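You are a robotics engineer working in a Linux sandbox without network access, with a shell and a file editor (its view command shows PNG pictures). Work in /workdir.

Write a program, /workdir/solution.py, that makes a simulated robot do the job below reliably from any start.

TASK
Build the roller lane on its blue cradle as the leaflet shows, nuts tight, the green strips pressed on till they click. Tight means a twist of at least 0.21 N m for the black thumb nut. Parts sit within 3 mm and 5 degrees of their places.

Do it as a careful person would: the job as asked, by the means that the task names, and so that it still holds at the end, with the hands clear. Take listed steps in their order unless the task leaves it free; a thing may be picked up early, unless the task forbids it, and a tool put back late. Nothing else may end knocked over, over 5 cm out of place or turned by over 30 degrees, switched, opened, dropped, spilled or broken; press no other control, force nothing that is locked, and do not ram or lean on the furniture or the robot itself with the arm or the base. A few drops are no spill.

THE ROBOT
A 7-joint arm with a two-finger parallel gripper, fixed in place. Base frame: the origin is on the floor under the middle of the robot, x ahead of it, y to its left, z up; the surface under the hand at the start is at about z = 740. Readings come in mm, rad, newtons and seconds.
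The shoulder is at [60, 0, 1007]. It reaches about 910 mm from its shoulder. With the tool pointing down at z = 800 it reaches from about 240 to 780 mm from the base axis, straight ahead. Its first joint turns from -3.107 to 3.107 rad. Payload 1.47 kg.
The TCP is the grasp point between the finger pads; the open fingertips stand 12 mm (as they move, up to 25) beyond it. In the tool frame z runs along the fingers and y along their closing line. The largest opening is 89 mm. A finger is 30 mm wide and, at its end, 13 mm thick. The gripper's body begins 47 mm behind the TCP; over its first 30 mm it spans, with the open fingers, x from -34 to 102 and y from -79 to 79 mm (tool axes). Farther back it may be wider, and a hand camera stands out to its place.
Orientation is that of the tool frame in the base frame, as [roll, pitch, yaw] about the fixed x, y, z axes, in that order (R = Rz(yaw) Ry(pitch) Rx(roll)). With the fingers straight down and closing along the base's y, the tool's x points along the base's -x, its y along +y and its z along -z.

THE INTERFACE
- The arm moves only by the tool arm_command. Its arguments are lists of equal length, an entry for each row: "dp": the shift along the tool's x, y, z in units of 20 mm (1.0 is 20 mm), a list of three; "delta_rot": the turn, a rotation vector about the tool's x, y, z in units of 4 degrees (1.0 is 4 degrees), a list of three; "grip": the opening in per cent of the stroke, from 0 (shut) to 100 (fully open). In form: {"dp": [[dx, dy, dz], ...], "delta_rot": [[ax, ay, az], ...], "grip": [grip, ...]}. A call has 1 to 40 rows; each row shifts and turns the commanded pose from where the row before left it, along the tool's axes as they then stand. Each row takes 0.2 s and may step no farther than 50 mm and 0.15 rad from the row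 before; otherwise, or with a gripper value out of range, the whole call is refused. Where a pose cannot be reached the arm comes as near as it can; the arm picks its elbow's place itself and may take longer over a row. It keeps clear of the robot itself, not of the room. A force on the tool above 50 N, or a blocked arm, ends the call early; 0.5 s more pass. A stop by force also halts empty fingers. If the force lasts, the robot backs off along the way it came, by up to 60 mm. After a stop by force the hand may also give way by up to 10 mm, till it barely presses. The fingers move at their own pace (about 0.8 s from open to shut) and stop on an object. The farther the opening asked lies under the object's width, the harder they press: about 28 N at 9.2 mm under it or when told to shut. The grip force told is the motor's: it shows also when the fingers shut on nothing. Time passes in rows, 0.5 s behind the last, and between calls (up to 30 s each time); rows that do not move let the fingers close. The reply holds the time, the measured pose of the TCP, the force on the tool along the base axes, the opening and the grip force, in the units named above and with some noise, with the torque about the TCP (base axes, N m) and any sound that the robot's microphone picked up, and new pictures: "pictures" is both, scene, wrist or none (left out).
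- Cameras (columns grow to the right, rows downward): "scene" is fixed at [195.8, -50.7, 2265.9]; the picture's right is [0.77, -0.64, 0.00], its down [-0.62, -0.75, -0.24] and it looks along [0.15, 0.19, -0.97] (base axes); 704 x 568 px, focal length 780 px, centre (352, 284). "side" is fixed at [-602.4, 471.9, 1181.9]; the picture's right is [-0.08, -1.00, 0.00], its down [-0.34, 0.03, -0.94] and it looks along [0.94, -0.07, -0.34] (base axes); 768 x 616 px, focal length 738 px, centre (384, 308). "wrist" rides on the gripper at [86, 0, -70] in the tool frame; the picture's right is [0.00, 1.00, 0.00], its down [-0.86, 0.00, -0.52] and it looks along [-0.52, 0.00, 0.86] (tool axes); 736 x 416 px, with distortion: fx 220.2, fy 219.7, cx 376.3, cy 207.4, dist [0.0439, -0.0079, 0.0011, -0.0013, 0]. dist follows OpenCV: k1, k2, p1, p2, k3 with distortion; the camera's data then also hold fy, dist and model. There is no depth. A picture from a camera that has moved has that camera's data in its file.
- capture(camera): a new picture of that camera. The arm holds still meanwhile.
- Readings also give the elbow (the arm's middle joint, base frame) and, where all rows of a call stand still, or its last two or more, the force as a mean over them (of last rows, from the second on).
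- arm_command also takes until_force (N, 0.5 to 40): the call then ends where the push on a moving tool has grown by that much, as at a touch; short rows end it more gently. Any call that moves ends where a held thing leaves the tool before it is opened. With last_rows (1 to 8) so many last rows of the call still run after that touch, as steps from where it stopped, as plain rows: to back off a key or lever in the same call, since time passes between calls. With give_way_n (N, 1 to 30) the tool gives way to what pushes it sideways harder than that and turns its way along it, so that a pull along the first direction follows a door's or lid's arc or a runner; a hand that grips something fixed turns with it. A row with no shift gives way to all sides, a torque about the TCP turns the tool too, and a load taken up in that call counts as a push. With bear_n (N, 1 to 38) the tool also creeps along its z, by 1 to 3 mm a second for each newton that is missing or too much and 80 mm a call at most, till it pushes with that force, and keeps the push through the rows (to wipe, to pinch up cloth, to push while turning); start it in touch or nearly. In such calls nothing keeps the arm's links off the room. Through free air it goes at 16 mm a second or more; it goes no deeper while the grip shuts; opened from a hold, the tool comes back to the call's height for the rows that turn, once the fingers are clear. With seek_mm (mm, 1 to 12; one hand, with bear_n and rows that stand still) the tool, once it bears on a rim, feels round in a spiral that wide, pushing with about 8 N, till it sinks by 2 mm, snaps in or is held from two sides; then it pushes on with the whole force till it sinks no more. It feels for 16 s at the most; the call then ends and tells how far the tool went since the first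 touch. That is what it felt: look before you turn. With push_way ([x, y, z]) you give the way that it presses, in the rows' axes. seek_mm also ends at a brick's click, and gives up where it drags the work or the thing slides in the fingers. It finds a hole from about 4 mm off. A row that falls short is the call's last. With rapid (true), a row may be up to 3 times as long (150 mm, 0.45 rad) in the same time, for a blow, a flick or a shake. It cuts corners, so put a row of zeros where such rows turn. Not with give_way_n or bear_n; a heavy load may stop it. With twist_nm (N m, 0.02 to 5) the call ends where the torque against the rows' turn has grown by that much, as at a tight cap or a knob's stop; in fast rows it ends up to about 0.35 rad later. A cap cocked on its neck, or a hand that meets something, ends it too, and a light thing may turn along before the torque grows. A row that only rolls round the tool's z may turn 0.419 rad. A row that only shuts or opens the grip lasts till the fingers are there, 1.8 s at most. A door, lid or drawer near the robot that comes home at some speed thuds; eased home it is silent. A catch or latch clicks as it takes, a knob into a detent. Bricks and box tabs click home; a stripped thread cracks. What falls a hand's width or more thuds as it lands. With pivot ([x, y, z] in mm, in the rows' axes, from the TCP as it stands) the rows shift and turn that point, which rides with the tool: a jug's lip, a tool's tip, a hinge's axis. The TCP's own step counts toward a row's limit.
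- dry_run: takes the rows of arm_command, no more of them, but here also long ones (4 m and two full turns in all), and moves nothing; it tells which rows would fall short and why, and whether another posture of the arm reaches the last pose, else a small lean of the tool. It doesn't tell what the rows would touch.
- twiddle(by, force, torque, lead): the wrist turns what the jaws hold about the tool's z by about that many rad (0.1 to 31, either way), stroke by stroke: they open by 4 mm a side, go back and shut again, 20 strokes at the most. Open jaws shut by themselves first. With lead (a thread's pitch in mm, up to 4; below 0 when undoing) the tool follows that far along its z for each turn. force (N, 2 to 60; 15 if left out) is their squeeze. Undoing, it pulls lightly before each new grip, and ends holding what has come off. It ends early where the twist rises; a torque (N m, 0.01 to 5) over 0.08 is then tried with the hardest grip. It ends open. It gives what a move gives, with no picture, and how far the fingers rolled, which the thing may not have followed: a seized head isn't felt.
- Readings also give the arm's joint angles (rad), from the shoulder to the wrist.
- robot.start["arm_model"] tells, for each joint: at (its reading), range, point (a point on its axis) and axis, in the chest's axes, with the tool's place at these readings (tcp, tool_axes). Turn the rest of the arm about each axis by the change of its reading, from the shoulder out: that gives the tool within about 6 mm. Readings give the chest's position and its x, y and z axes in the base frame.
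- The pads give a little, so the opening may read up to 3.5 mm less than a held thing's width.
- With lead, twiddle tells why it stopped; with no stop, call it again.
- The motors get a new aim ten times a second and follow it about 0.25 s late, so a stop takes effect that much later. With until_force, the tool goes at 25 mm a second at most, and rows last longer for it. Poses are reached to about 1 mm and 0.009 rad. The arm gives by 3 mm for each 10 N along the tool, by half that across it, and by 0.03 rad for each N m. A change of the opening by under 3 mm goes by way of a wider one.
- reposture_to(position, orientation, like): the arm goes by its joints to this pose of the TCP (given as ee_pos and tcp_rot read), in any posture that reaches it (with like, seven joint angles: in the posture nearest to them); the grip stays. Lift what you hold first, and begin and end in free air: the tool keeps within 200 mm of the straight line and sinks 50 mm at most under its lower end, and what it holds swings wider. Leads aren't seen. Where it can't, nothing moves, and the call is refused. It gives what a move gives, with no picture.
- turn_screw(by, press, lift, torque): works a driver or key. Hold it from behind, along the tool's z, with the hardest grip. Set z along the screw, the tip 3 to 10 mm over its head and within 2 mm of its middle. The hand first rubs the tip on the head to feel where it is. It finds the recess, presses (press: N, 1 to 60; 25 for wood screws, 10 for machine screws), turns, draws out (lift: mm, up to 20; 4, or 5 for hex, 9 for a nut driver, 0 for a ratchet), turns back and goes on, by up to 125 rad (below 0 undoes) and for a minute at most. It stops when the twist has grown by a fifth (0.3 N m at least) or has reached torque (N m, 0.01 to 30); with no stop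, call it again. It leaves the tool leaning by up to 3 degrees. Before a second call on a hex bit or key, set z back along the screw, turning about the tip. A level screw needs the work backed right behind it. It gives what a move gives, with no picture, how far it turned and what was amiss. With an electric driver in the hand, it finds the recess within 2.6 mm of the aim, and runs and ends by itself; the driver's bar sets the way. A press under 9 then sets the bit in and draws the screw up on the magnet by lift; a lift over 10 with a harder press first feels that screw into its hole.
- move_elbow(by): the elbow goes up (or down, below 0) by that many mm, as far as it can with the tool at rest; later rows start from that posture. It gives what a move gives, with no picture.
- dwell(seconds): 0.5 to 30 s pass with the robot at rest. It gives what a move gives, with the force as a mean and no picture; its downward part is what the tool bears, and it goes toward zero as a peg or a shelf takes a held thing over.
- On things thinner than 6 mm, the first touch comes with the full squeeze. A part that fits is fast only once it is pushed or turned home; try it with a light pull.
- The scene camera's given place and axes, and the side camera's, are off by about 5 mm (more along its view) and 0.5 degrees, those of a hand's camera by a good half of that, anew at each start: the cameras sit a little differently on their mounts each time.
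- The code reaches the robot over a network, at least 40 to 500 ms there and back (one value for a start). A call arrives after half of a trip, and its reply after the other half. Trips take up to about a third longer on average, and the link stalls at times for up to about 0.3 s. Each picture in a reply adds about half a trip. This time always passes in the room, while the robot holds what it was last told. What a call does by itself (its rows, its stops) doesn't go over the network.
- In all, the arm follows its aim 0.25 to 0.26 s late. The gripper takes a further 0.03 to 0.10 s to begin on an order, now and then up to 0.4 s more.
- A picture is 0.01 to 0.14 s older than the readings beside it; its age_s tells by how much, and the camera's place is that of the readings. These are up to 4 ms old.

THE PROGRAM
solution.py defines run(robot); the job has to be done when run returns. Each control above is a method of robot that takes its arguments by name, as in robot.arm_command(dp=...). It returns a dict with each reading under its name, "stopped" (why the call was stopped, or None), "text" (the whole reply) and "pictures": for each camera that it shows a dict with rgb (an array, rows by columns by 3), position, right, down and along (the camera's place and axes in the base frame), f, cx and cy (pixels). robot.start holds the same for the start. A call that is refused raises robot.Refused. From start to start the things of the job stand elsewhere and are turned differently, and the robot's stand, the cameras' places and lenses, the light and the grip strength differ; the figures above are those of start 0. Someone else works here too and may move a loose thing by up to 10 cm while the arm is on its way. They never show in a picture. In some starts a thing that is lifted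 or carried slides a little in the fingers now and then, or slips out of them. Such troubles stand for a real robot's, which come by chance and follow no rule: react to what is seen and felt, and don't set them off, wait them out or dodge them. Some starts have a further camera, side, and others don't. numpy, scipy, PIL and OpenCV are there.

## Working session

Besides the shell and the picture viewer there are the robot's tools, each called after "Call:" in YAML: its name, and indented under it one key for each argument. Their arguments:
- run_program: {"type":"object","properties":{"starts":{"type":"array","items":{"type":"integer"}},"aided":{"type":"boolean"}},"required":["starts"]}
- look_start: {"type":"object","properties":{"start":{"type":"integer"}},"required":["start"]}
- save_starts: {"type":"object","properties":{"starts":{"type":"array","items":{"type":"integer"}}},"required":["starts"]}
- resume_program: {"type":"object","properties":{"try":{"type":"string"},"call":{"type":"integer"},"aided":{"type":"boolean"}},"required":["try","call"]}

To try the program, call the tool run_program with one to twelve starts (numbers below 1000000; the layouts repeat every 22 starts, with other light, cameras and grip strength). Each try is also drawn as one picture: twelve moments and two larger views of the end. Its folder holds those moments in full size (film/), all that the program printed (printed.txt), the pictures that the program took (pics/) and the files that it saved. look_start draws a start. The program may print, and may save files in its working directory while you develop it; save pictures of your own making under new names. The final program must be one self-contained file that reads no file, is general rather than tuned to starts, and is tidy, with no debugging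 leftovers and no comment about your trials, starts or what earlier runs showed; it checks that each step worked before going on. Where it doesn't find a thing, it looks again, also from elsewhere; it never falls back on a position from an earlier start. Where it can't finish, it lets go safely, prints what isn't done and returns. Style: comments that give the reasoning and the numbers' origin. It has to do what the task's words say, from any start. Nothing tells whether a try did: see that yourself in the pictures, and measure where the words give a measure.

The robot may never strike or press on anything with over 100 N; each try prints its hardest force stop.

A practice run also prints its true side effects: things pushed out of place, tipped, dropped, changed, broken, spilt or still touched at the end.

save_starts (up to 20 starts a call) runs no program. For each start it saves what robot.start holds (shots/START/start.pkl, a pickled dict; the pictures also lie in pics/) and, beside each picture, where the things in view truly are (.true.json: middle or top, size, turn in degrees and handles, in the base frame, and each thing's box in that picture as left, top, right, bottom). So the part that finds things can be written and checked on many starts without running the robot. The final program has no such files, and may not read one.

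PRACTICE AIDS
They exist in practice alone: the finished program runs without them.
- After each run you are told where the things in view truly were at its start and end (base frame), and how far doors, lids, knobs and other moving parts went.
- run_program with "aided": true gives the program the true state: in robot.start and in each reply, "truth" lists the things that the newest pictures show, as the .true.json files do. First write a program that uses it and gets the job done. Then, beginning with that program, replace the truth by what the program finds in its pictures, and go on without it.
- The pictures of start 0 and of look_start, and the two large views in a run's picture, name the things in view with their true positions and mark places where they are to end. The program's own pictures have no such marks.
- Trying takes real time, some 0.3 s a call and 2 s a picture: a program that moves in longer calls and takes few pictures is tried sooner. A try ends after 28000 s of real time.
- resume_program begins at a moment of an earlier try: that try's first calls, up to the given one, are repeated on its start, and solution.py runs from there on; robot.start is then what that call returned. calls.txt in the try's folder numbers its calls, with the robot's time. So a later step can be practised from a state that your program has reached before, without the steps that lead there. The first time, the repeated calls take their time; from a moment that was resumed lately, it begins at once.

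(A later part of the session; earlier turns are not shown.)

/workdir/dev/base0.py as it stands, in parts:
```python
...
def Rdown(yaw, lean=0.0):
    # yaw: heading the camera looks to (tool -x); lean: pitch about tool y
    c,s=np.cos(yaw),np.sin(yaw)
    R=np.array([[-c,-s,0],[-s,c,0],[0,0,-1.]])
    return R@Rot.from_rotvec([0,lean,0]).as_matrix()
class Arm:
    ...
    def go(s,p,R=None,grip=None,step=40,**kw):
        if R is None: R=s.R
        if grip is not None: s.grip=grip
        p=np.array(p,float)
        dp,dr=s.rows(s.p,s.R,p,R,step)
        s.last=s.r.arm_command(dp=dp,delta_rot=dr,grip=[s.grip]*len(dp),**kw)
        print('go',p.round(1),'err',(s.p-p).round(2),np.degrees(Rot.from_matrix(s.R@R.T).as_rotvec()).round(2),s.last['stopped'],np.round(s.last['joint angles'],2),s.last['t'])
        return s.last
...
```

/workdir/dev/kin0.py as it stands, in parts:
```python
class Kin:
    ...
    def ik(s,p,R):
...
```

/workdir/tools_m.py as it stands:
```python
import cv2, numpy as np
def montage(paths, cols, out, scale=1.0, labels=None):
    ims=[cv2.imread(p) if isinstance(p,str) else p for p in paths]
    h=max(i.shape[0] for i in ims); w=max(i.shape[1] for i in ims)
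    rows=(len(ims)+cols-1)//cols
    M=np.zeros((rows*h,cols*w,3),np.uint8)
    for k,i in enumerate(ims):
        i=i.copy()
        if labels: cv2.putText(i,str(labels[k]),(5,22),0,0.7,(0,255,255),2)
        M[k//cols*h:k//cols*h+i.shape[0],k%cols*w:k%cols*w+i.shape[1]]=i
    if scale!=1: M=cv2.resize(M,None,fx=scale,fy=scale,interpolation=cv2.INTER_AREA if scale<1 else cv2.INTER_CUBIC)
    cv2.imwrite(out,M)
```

```bash
cd /workdir && cat $(ls -d runs/*/ | tail -1)printed.txt | cut -c1-260 | head -95
```

```text
z1 1 [0. 0. 1.] err [0.4 0.2 0.1] [-0.02 -0.11 -0.11] 4.9
z1 1 [0. 0. 2.] err [ 0.3 -0.   0.2] [-0.02 -0.11 -0.11] 5.7
z1 1 [0. 0. 3.] err [0.4 0.5 0.1] [-0.02 -0.11 -0.11] 6.5
z1 1 [0. 0. 4.] err [ 0.4  0.4 -1. ] [-0.02 -0.11 -0.11] 7.3
z1 1 [0. 0. 5.] err [ 0.2  0.2 -0.9] [-0.02 -0.11 -0.11] 8.1
z1 1 [0. 0. 6.] err [ 0.2  0.3 -0.7] [-0.02 -0.11 -0.11] 8.9
z1 1 [0. 0. 7.] err [ 0.2  0.2 -0.8] [-0.02 -0.11 -0.11] 9.7
z1 1 [0. 0. 8.] err [ 0.3  0.2 -0.2] [-0.02 -0.11 -0.11] 10.5
z1 1 [0. 0. 9.] err [ 0.5  0.3 -0.3] [-0.02 -0.11 -0.11] 11.2
z1 1 [ 0.  0. 10.] err [ 0.3  0.3 -0.2] [-0.02 -0.11 -0.11] 12.0
z1 1 [ 0.  0. 11.] err [0.3 0.3 0. ] [-0.02 -0.11 -0.11] 12.8
z1 1 [ 0.  0. 12.] err [0.3 0.2 0.1] [-0.02 -0.11 -0.11] 13.6
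z3 1 [ 0.  0. 15.] err [0.3 0.3 0.2] [-0.02 -0.11 -0.11] 14.4
z3 1 [ 0.  0. 18.] err [0.  0.5 0.9] [-0.02 -0.11 -0.11] 15.2
z3 1 [ 0.  0. 21.] err [0.5 0.3 0.3] [-0.02 -0.11 -0.11] 16.0
z3 1 [ 0.  0. 24.] err [ 0.1  0.5 -0.4] [-0.02 -0.11 -0.11] 16.8
z3 1 [ 0.  0. 27.] err [ 0.2  0.7 -0.3] [-0.09 -0.17 -0.11] 17.6
z3 1 [ 0.  0. 30.] err [ 0.2  0.3 -0.3] [-0.02 -0.11 -0.11] 18.4
z3 1 [ 0.  0. 33.] err [ 0.2  0.6 -0.1] [-0.02 -0.11 -0.11] 19.1
z3 1 [ 0.  0. 36.] err [-0.7 -0.2 -0.3] [-0.02 -0.11 -0.11] 19.9
z10 1 [ 0.  0. 46.] err [-0.2 -0.2 -0.3] [-0.09 -0.17 -0.11] 20.7
z10 1 [ 0.  0. 56.] err [-0.3 -0.4 -0.7] [-0.02 -0.11 -0.11] 21.6
z10 1 [ 0.  0. 66.] err [-0.4  0.6  0.6] [-0.09 -0.17 -0.11] 22.4
z10 1 [ 0.  0. 76.] err [-0.6  1.1  0.1] [-0.02 -0.11 -0.11] 23.2
z10 1 [ 0.  0. 86.] err [-0.5  1.   0.4] [-0.09 -0.17 -0.11] 24.0
z10 1 [ 0.  0. 96.] err [-1.  -0.1  0.1] [-0.09 -0.11 -0.11] 24.8
z1x10 10 [ 0.  0. 86.] err [ 0.4 -0.8 -0.5] [-0.02 -0.11 -0.11] 27.4
z1x10 10 [ 0.  0. 76.] err [ 0.2 -0.1  0.7] [-0.02 -0.11 -0.11] 30.0
z1x10 10 [ 0.  0. 66.] err [-0.5  0.3  0. ] [-0.02 -0.11 -0.11] 32.5
z1x10 10 [ 0.  0. 56.] err [-0.7  0.3 -0.3] [-0.02 -0.11 -0.11] 35.1
z1x10 10 [ 0.  0. 46.] err [-0.3 -0.3 -0.1] [-0.02 -0.11 -0.11] 37.7
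z1x10 10 [ 0.  0. 36.] err [-0.  -0.2 -0.2] [-0.02 -0.11 -0.11] 40.3
z1x10u 10 [ 0.  0. 46.] err [-0.4  0.4 -0.3] [-0.02 -0.11 -0.11] 42.9
z1x10u 10 [ 0.  0. 56.] err [-0.3  0.1 -0.6] [-0.02 -0.11 -0.11] 45.5
z1x10u 10 [ 0.  0. 66.] err [0.3 0.1 0.4] [-0.02 -0.11 -0.11] 48.1
z1x10u 10 [ 0.  0. 76.] err [-0.  -0.1 -0.3] [-0.02 -0.11 -0.11] 50.7
z1x10u 10 [ 0.  0. 86.] err [-0.5  0.2  0.4] [-0.09 -0.17 -0.11] 53.3
z1x10u 10 [ 0.  0. 96.] err [-0.1  0.2  0.1] [-0.09 -0.11 -0.11] 55.9
z.3x10 10 [ 0.  0. 93.] err [ 0.2 -0.1  0.4] [-0.02 -0.11 -0.11] 58.5
z.3x10 10 [ 0.  0. 90.] err [-0.1  0.   0.6] [-0.02 -0.11 -0.11] 61.0
z.3x10 10 [ 0.  0. 87.] err [ 0.3 -0.   0.4] [-0.02 -0.11 -0.11] 63.6
z.3x10 10 [ 0.  0. 84.] err [ 0.2 -0.3 -0. ] [-0.02 -0.11 -0.11] 66.2
z.3x10 10 [ 0.  0. 81.] err [ 0.5 -0.2 -0.6] [-0.02 -0.11 -0.11] 68.8
z.3x10 10 [ 0.  0. 78.] err [ 0.3 -0.1 -0.5] [-0.02 -0.11 -0.11] 71.4
x.15 1 [ 0.15  0.   78.  ] err [ 0.15 -0.1  -0.4 ] [-0.02 -0.11 -0.11] 72.2
x.15 1 [ 0.3  0.  78. ] err [-0.1 -0.1 -0.4] [-0.02 -0.11 -0.11] 73.0
x.15 1 [ 0.45  0.   78.  ] err [-0.25 -0.1  -0.4 ] [-0.02 -0.11 -0.11] 73.8
x.15 1 [ 0.6  0.  78. ] err [-0.4 -0.1 -0.4] [-0.02 -0.11 -0.11] 74.6
x.15 1 [ 0.75  0.   78.  ] err [-0.55 -0.1  -0.4 ] [-0.02 -0.11 -0.11] 75.3
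x.15 1 [ 0.9  0.  78. ] err [-0.6 -0.1 -0.4] [-0.02 -0.11 -0.11] 76.2
x.15 1 [ 1.05  0.   78.  ] err [-0.85 -0.1  -0.4 ] [-0.02 -0.11 -0.11] 76.9
x.15 1 [ 1.2  0.  78. ] err [-0.1  0.8 -0.2] [-0.02 -0.11 -0.11] 77.7
x.15 1 [ 1.35  0.   78.  ] err [-0.35  0.7  -0.2 ] [-0.02 -0.11 -0.11] 78.5
x.15 1 [ 1.5  0.  78. ] err [-0.5  0.7 -0.3] [-0.02 -0.11 -0.11] 79.3
x.15 1 [ 1.65  0.   78.  ] err [ 0.05 -0.5  -0.4 ] [-0.02 -0.11 -0.11] 80.1
x.15 1 [ 1.8  0.  78. ] err [ 0.  -0.4 -0.5] [-0.02 -0.11 -0.11] 80.9
x.15 1 [ 1.95  0.   78.  ] err [-0.15 -0.4  -0.4 ] [-0.02 -0.11 -0.11] 81.7
x.15 1 [ 2.1  0.  78. ] err [ 0.4  0.5 -0.2] [-0.02 -0.11 -0.11] 82.5
x.15 1 [ 2.25  0.   78.  ] err [ 0.15  0.4  -0.2 ] [-0.02 -0.11 -0.11] 83.3
x.15 1 [ 2.4  0.  78. ] err [-0.   0.4 -0.2] [-0.02 -0.11 -0.11] 84.1
x.15 1 [ 2.55  0.   78.  ] err [-0.15  0.4  -0.2 ] [-0.02 -0.11 -0.11] 84.8
x.15 1 [ 2.7  0.  78. ] err [-0.3  0.4 -0.2] [-0.02 -0.11 -0.11] 85.7
x.15 1 [ 2.85  0.   78.  ] err [-0.45  0.4  -0.2 ] [-0.02 -0.11 -0.11] 86.4
x.15 1 [ 3.  0. 78.] err [-0.6  0.4 -0.2] [-0.02 -0.11 -0.11] 87.2
x-.15 1 [ 2.85  0.   78.  ] err [-0.45  0.4  -0.2 ] [-0.02 -0.11 -0.11] 88.0
x-.15 1 [ 2.7  0.  78. ] err [-0.3  0.4 -0.2] [-0.02 -0.11 -0.11] 88.8
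x-.15 1 [ 2.55  0.   78.  ] err [-0.15  0.4  -0.2 ] [-0.02 -0.11 -0.11] 89.6
x-.15 1 [ 2.4  0.  78. ] err [-1.1 -0.4 -0.4] [-0.02 -0.11 -0.11] 90.4
x-.15 1 [ 2.25  0.   78.  ] err [-0.95 -0.3  -0.4 ] [-0.02 -0.11 -0.11] 91.2
x-.15 1 [ 2.1  0.  78. ] err [-0.8 -0.3 -0.3] [-0.02 -0.11 -0.11] 92.0
x-.15 1 [ 1.95  0.   78.  ] err [-0.65 -0.3  -0.3 ] [-0.02 -0.11 -0.11] 92.8
x-.15 1 [ 1.8  0.  78. ] err [-0.5 -0.3 -0.3] [-0.02 -0.11 -0.11] 93.5
x-.15 1 [ 1.65  0.   78.  ] err [-0.35 -0.3  -0.3 ] [-0.02 -0.11 -0.11] 94.3
x-.15 1 [ 1.5  0.  78. ] err [-0.2 -0.3 -0.3] [-0.02 -0.11 -0.11] 95.1
x-.15 1 [ 1.35  0.   78.  ] err [-0.05 -0.3  -0.3 ] [-0.02 -0.11 -0.11] 95.9
x-.15 1 [ 1.2  0.  78. ] err [ 0.1 -0.3 -0.3] [-0.02 -0.11 -0.11] 96.7
x-.15 1 [ 1.05  0.   78.  ] err [ 0.25 -0.3  -0.3 ] [-0.02 -0.11 -0.11] 97.5
x-.15 1 [ 0.9  0.  78. ] err [ 0.2  0.4 -0.4] [-0.02 -0.11 -0.11] 98.3
x-.15 1 [ 0.75  0.   78.  ] err [-0.55 -0.1  -0.2 ] [-0.02 -0.11 -0.11] 99.1
x-.15 1 [ 0.6  0.  78. ] err [-0.4 -0.1 -0.2] [-0.02 -0.11 -0.11] 99.9
x-.15 1 [ 0.45  0.   78.  ] err [-0.25 -0.1  -0.2 ] [-0.02 -0.11 -0.11] 100.7
x-.15 1 [ 0.3  0.  78. ] err [-0.1 -0.1 -0.2] [-0.02 -0.11 -0.11] 101.5
x-.15 1 [ 0.15  0.   78.  ] err [ 0.05 -0.1  -0.2 ] [-0.02 -0.11 -0.11] 102.3
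x-.15 1 [ 0.  0. 78.] err [-0.   0.4  0.3] [-0.02 -0.11 -0.11] 103.0
r.1 1 [ 0.  0. 78.] err [-0.2  0.3  0.2] [-0.02 -0.11 -0.21] 103.8
r.1 1 [ 0.  0. 78.] err [-0.2  0.3  0.1] [-0.02 -0.11 -0.31] 104.6
r.1 1 [ 0.  0. 78.] err [-0.2  0.3  0.1] [-0.03 -0.11  0.1 ] 105.4
r.1 1 [ 0.  0. 78.] err [-0.2  0.3  0.1] [-0.03 -0.11  0.  ] 106.2
r.1 1 [ 0.  0. 78.] err [-0.2  0.3  0.1] [-0.03 -0.11 -0.1 ] 107.0
r.1 1 [ 0.  0. 78.] err [-0.2  0.3  0.1] [-0.03 -0.11 -0.2 ] 107.8
r.1 1 [ 0.  0. 78.] err [-0.2  0.3  0.1] [-0.03 -0.11 -0.3 ] 108.6
r.1 1 [ 0.  0. 78.] err [-0.2  0.3  0.1] [ 0.02 -0.11  0.06] 109.4
r.1 1 [ 0.  0. 78.] err [-0.2  0.3  0.1] [ 0.02 -0.11 -0.04] 110.2
r.1 1 [ 0.  0. 78.] err [-0.2  0.3  0.1] [ 0.02 -0.11 -0.14] 111.0
r-.1 1 [ 0.  0. 78.] err [-0.2  0.3  0.1] [ 0.02 -0.11 -0.04] 111.8
```

```bash
cd /workdir && python3 -c "
from tools_m import *
import pickle
L=lambda k: pickle.load(open(f'runs/003_start0/v{k}.pkl','rb'))['pictures']['wrist']['rgb'][...,::-1]
G=lambda k: pickle.load(open(f'runs/004_start0/g{k}.pkl','rb'))['pictures']['wrist']['rgb'][...,::-1]
z=lambda im,x,y,w=130,h=90,s=5: cv2.resize(im[y:y+h,x:x+w],None,fx=s,fy=s,interpolation=cv2.INTER_CUBIC)
montage([z(L(3),606,210),z(L(5),190,110),z(L(2),410,20),z(L(4),320,70),z(L(14),330,190),z(L(6),190,0),z(L(12),310,150),z(L(12),200,60),z(L(5),0,210)],3,'tmp/a.png')
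montage([G(k) for k in [100,50,25,0]],2,'tmp/b.png',1,[100,50,25,0])
"
```

```text
(no output)
```

View /workdir/tmp/a.png

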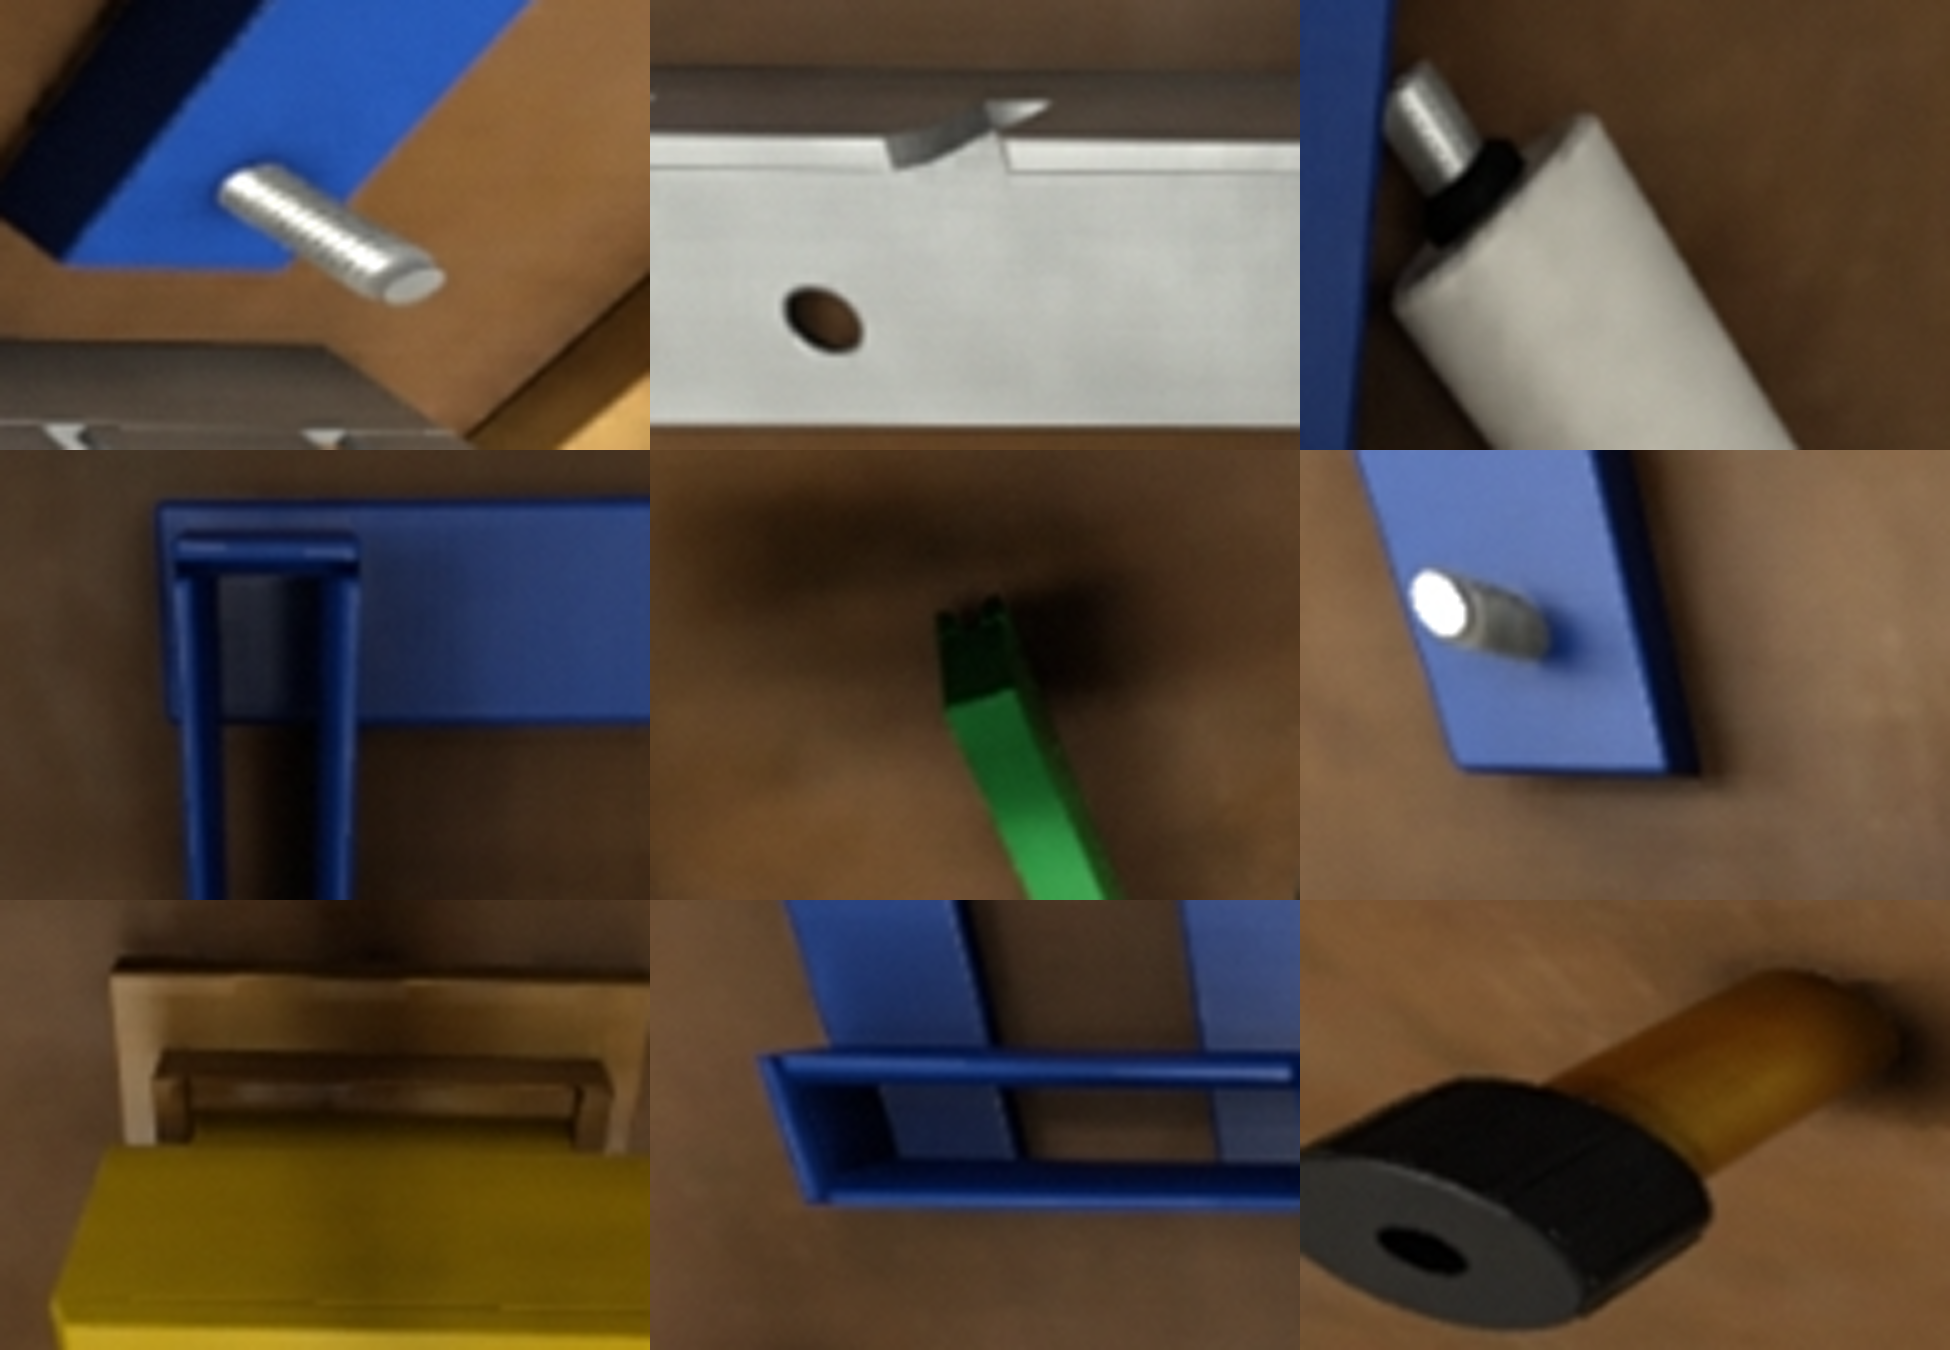

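View /workdir/tmp/b.png

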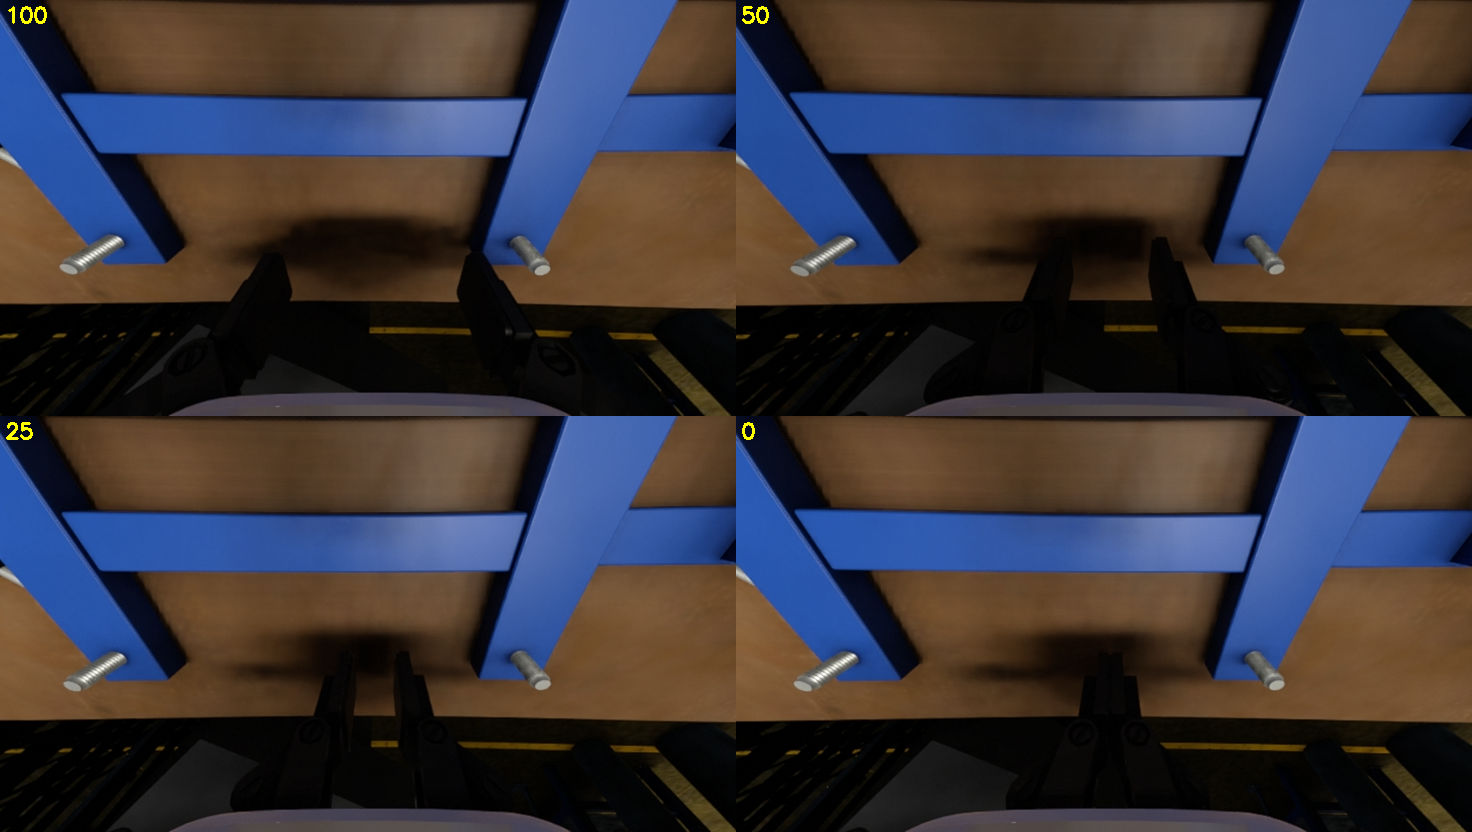

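```bash
cd /workdir && cat dev/base0.py dev/kin0.py > solution.py; cat >> solution.py <<'E'
def run(robot):
    a=Arm(robot); K=Kin(robot.start)
    T=robot.start['truth']
    cr=[t for t in T if 'cradle' in t['name']][0]
    ya=np.radians(cr['yaw']); c,s=np.cos(ya),np.sin(ya)
    W=lambda x,y,z: np.array([cr['centre'][0]+c*x-s*y,cr['centre'][1]+s*x+c*y,740+z])
    views=[]
    def rep(p,R):
        q,e=K.ik(p,R)
        if e>1 or (q<K.lim[:,0]+.03).any() or (q>K.lim[:,1]-.03).any(): print('skip',p,q.round(2)); return False
        try: a.last=robot.reposture_to(position=p.tolist(),orientation=Rot.from_matrix(R).as_euler('xyz').tolist(),like=q.tolist())
        except robot.Refused as e: print('refused',e); return False
        return True
    def shot(tag,x,y,z,hd,lean=0,roll=0):
        R=Rdown(ya+np.radians(hd),np.radians(lean))@Rot.from_rotvec([np.radians(roll),0,0]).as_matrix()
        p=W(x,y,z); up=p.copy(); up[2]=max(p[2],900)
        if a.p[2]<895: a.go([*a.p[:2],900])
        if not rep(up,R): return
        if up[2]>p[2]: a.go(p,R,step=25)
        r=robot.dwell(seconds=0.5); a.last=r
        v=robot.capture(camera='wrist')
        views.append(dict(tag=tag,p=a.p,R=a.R,w=r['width'],pic=v['pictures']['wrist']))
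    for hd in [-90,0,180,-45,-135,45,135]:
        d=np.array([np.cos(np.radians(hd)),np.sin(np.radians(hd))])
        shot('cr',*(d*60-[10,0]),150,hd)
    shot('cr',0,-30,170,-90,25); shot('cr',0,-110,150,-90,-25); shot('cr',0,-60,160,-90,0,25); shot('cr',0,-60,160,-90,0,-25)
    shot('cr',-30,-60,70,-90); shot('cr',-30,-110,70,-90); shot('cr',-130,0,70,180); shot('cr',-190,20,70,180);shot('cr',60,0,70,180)
    shot('pocket',110,-30,70,-90); shot('pocket',145,-60,60,-90);shot('pocket',90,-30,70,180)
    for hd in [-90,180,0]:
        d=np.array([np.cos(np.radians(hd)),np.sin(np.radians(hd))])
        shot('rail',*(np.array([-37,165])+d*50),80,hd)
    shot('rail',-37,110,55,-90,-20); shot('rail',-37,60,55,-90,0); shot('rail',-37,170,55,-90,0); shot('rail',-170,150,55,180); shot('rail',-190,150,55,0); shot('rail',-37,140,60,45)
    shot('stop',210,40,110,-90); shot('stop',200,68,100,180); shot('stop',220,68,100,0); shot('stop',130,68,90,0,-20); shot('stop',210,-30,100,45)
    shot('strip',380,-20,60,-90);shot('strip',400,50,60,0);shot('strip',380,-30,50,60,-20);shot('strip',470,-140,50,60,-20)
    shot('nut',221,-100,70,-90);shot('nut',221,-66,70,0);shot('nut',200,-66,70,180)
    shot('tray',-330,0,160,-90);shot('tray',-330,-30,60,-90);shot('tray',-330,80,60,-90);shot('tray',-330,120,60,180);shot('tray',-330,0,60,180);shot('tray',-380,50,60,0);shot('tray',-360,-110,50,-90);shot('tray',-360,-150,50,-90)
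    pickle.dump(views,open('views.pkl','wb'))
    print(len(views))
E
```

```text
(no output)
```

Call:
run_program:
  starts: [0]
  aided: true

```text
start 0: the program ran to its end; ended at 301 s after 231 calls; force stops 0; side effects: none; picture: runs/006_start0/film.png
truly, at the start (base frame, mm): blue lane cradle middle [387.0, 235.0, 757.0], turned -45.0 degrees; slotted rail middle [467.0, 368.0, 757.0], turned -45.0 degrees; slotted rail middle [524.0, 417.0, 757.0], turned 131.0 degrees; white roller middle [57.0, 564.0, 751.0], turned 73.0 degrees; white roller middle [70.0, 427.0, 751.0], turned 136.0 degrees; white roller middle [298.0, 518.0, 762.0], turned 45.0 degrees; white roller middle [233.0, 583.0, 762.0], turned 45.0 degrees; red brake roller middle [154.0, 692.0, 751.0], turned 0.0 degrees; white roller middle [249.0, 371.0, 751.0], turned -91.0 degrees; white roller middle [200.0, 616.0, 762.0], turned 45.0 degrees; red brake roller middle [360.0, 637.0, 751.0], turned 65.0 degrees; yellow end stop middle [584.0, 134.0, 782.0], turned -46.0 degrees; green guide strip middle [755.0, -68.0, 751.0], turned -125.0 degrees; green guide strip middle [762.0, 77.0, 751.0], turned 49.0 degrees; black thumb nut middle [627.0, 205.0, 762.0], turned 126.0 degrees; black thumb nut middle [497.0, 32.0, 762.0], turned 39.0 degrees
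truly, at the end (base frame, mm): blue lane cradle middle [387.0, 235.0, 757.0], turned -45.0 degrees; slotted rail middle [467.0, 368.0, 757.0], turned -45.0 degrees; slotted rail middle [524.0, 417.0, 757.0], turned 131.0 degrees; white roller middle [57.0, 564.0, 751.0], turned 73.0 degrees; white roller middle [70.0, 427.0, 751.0], turned 136.0 degrees; white roller middle [298.0, 518.0, 762.0], turned 45.0 degrees; white roller middle [233.0, 583.0, 762.0], turned 45.0 degrees; red brake roller middle [154.0, 692.0, 751.0], turned 0.0 degrees; white roller middle [249.0, 371.0, 751.0], turned -91.0 degrees; white roller middle [200.0, 616.0, 762.0], turned 45.0 degrees; red brake roller middle [360.0, 637.0, 751.0], turned 65.0 degrees; yellow end stop middle [584.0, 134.0, 782.0], turned -46.0 degrees; green guide strip middle [755.0, -68.0, 751.0], turned -125.0 degrees; green guide strip middle [762.0, 77.0, 751.0], turned 49.0 degrees; black thumb nut middle [627.0, 205.0, 762.0], turned 126.0 degrees; black thumb nut middle [497.0, 32.0, 762.0], turned 39.0 degrees
05  0.27  0.54  2.55] 226.1
go [ 620.3 -196.3  790. ] err [ 1.35 -0.06 -0.8 ] [-0.1   0.04 -0.04] None [-0.43  0.52  0.07  1.98  0.44  0.4   2.12] 229.0
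go [ 621.4 -196.3  900. ] err [-1.3 -0.5  0. ] [0. 0. 0.] None [-0.38  0.31 -0.01  1.94  0.35  0.64  2.24] 231.6
go [472.6   8.  810. ] err [ 0.14 -0.62  0.2 ] [ 0.11  0.35 -0.42] None [ 0.04  0.09 -0.02  2.44  0.    0.61 -0.76] 237.1
go [472.6   7.4 900. ] err [-1.3  0.  -0.8] [-0.08 -0.08  0.  ] None [ 0.03 -0.1  -0.02  2.36 -0.    0.89 -0.76] 239.6
go [496.6  32.1 810. ] err [-0.4  -0.56 -0.3 ] [ 0.19  0.06 -0.07] None [ 0.1   0.16 -0.03  2.36  0.02  0.63 -2.3 ] 243.4
go [496.1  31.5 900. ] err [1.7 0.5 1.3] [-0.04 -0.04  0.  ] None [ 0.1  -0.02 -0.03  2.26  0.    0.9  -2.29] 246.0
go [481.8  46.9 810. ] err [-0.45  2.09 -0.8 ] [ 0.1  -0.02 -0.32] None [ 0.05  0.12  0.06  2.41 -0.01  0.61  0.91] 251.8
go [481.2  49.  900. ] err [ 0.6 -1.1 -0.3] [0. 0. 0.] None [ 0.05 -0.06  0.06  2.32  0.01  0.88  0.9 ] 254.2
go [132.4 447.1 800. ] err [1.16 0.27 1.  ] [ 0.1  -0.06 -0.14] None [ 1.37  0.22  0.04  2.3  -0.02  0.62  0.64] 260.1
go [133.5 447.  900. ] err [ 0.   1.2 -0.3] [ 0.08 -0.08 -0.  ] None [ 1.35  0.03  0.06  2.21 -0.    0.9   0.63] 262.5
go [210.2 524.9 800. ] err [ 0.68  0.69 -0.3 ] [ 0.1  -0.06 -0.14] None [ 1.26  0.47  0.03  1.92 -0.02  0.75  0.52] 266.1
go [210.6 525.2 900. ] err [ 1.8  0.2 -1.9] [0. 0. 0.] None [ 1.24  0.32  0.05  1.83 -0.02  0.99  0.52] 269.2
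go [238.5 553.2 800. ] err [-0.51  0.8   0.3 ] [-0.15 -0.02  0.19] None [ 1.25  0.57  0.02  1.75 -0.01  0.82  2.05] 273.2
go [237.9 553.7 900. ] err [-1.8 -1.3 -1.3] [0. 0. 0.] None [ 1.24  0.43  0.02  1.67 -0.01  1.04  2.05] 275.6
go [153.7 468.3 800. ] err [-0.35  0.85  1.3 ] [ 0.27  0.14 -0.32] None [ 1.3   0.28  0.08  2.21 -0.03  0.65  2.18] 279.2
go [153.4 469.3 900. ] err [-1.1 -0.6  0. ] [0.04 0.04 0.  ] None [ 1.28  0.1   0.09  2.12 -0.01  0.91  2.17] 281.6
go [153.7 539.1 800. ] err [0.75 0.54 0.2 ] [ 0.06 -0.06  0.22] None [ 1.36  0.48  0.04  1.91 -0.03  0.75 -0.94] 287.5
go [154.1 539.3 900. ] err [-0.6  0.4 -1.4] [0. 0. 0.] None [ 1.34  0.32  0.07  1.83 -0.03  0.99 -0.94] 289.9
go [ 54.7 411.8 790. ] err [ 0.24 -0.38  1.1 ] [-0.27  0.06  0.09] None [ 1.57  0.14  0.01  2.46 -0.    0.55  0.8 ] 294.2
go [ 55.1 411.  900. ] err [ 0.4 -0.2 -1.5] [0. 0. 0.] None [ 1.54 -0.1   0.04  2.36  0.    0.88  0.79] 296.8
go [ 26.4 383.5 790. ] err [0.22 0.71 0.1 ] [-0.23 -0.06 -0.02] None [ 1.65  0.07  0.01  2.55 -0.    0.52  0.87] 299.4
48
```

```bash
cd /workdir && grep -v '^go' $(ls -d runs/*/ | tail -1)printed.txt | cut -c1-260 | head -95; python3 -c "
from tools_m import *
import pickle
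V=pickle.load(open('runs/006_start0/views.pkl','rb'))
for b in range(0,len(V),12):
    montage([v['pic']['rgb'][...,::-1] for v in V[b:b+12]],3,f'tmp/m{b//12}.png',0.9,[f'{i} '+V[i]['tag'] for i in range(b,min(b+12,len(V)))])
"
```

```text
48
```

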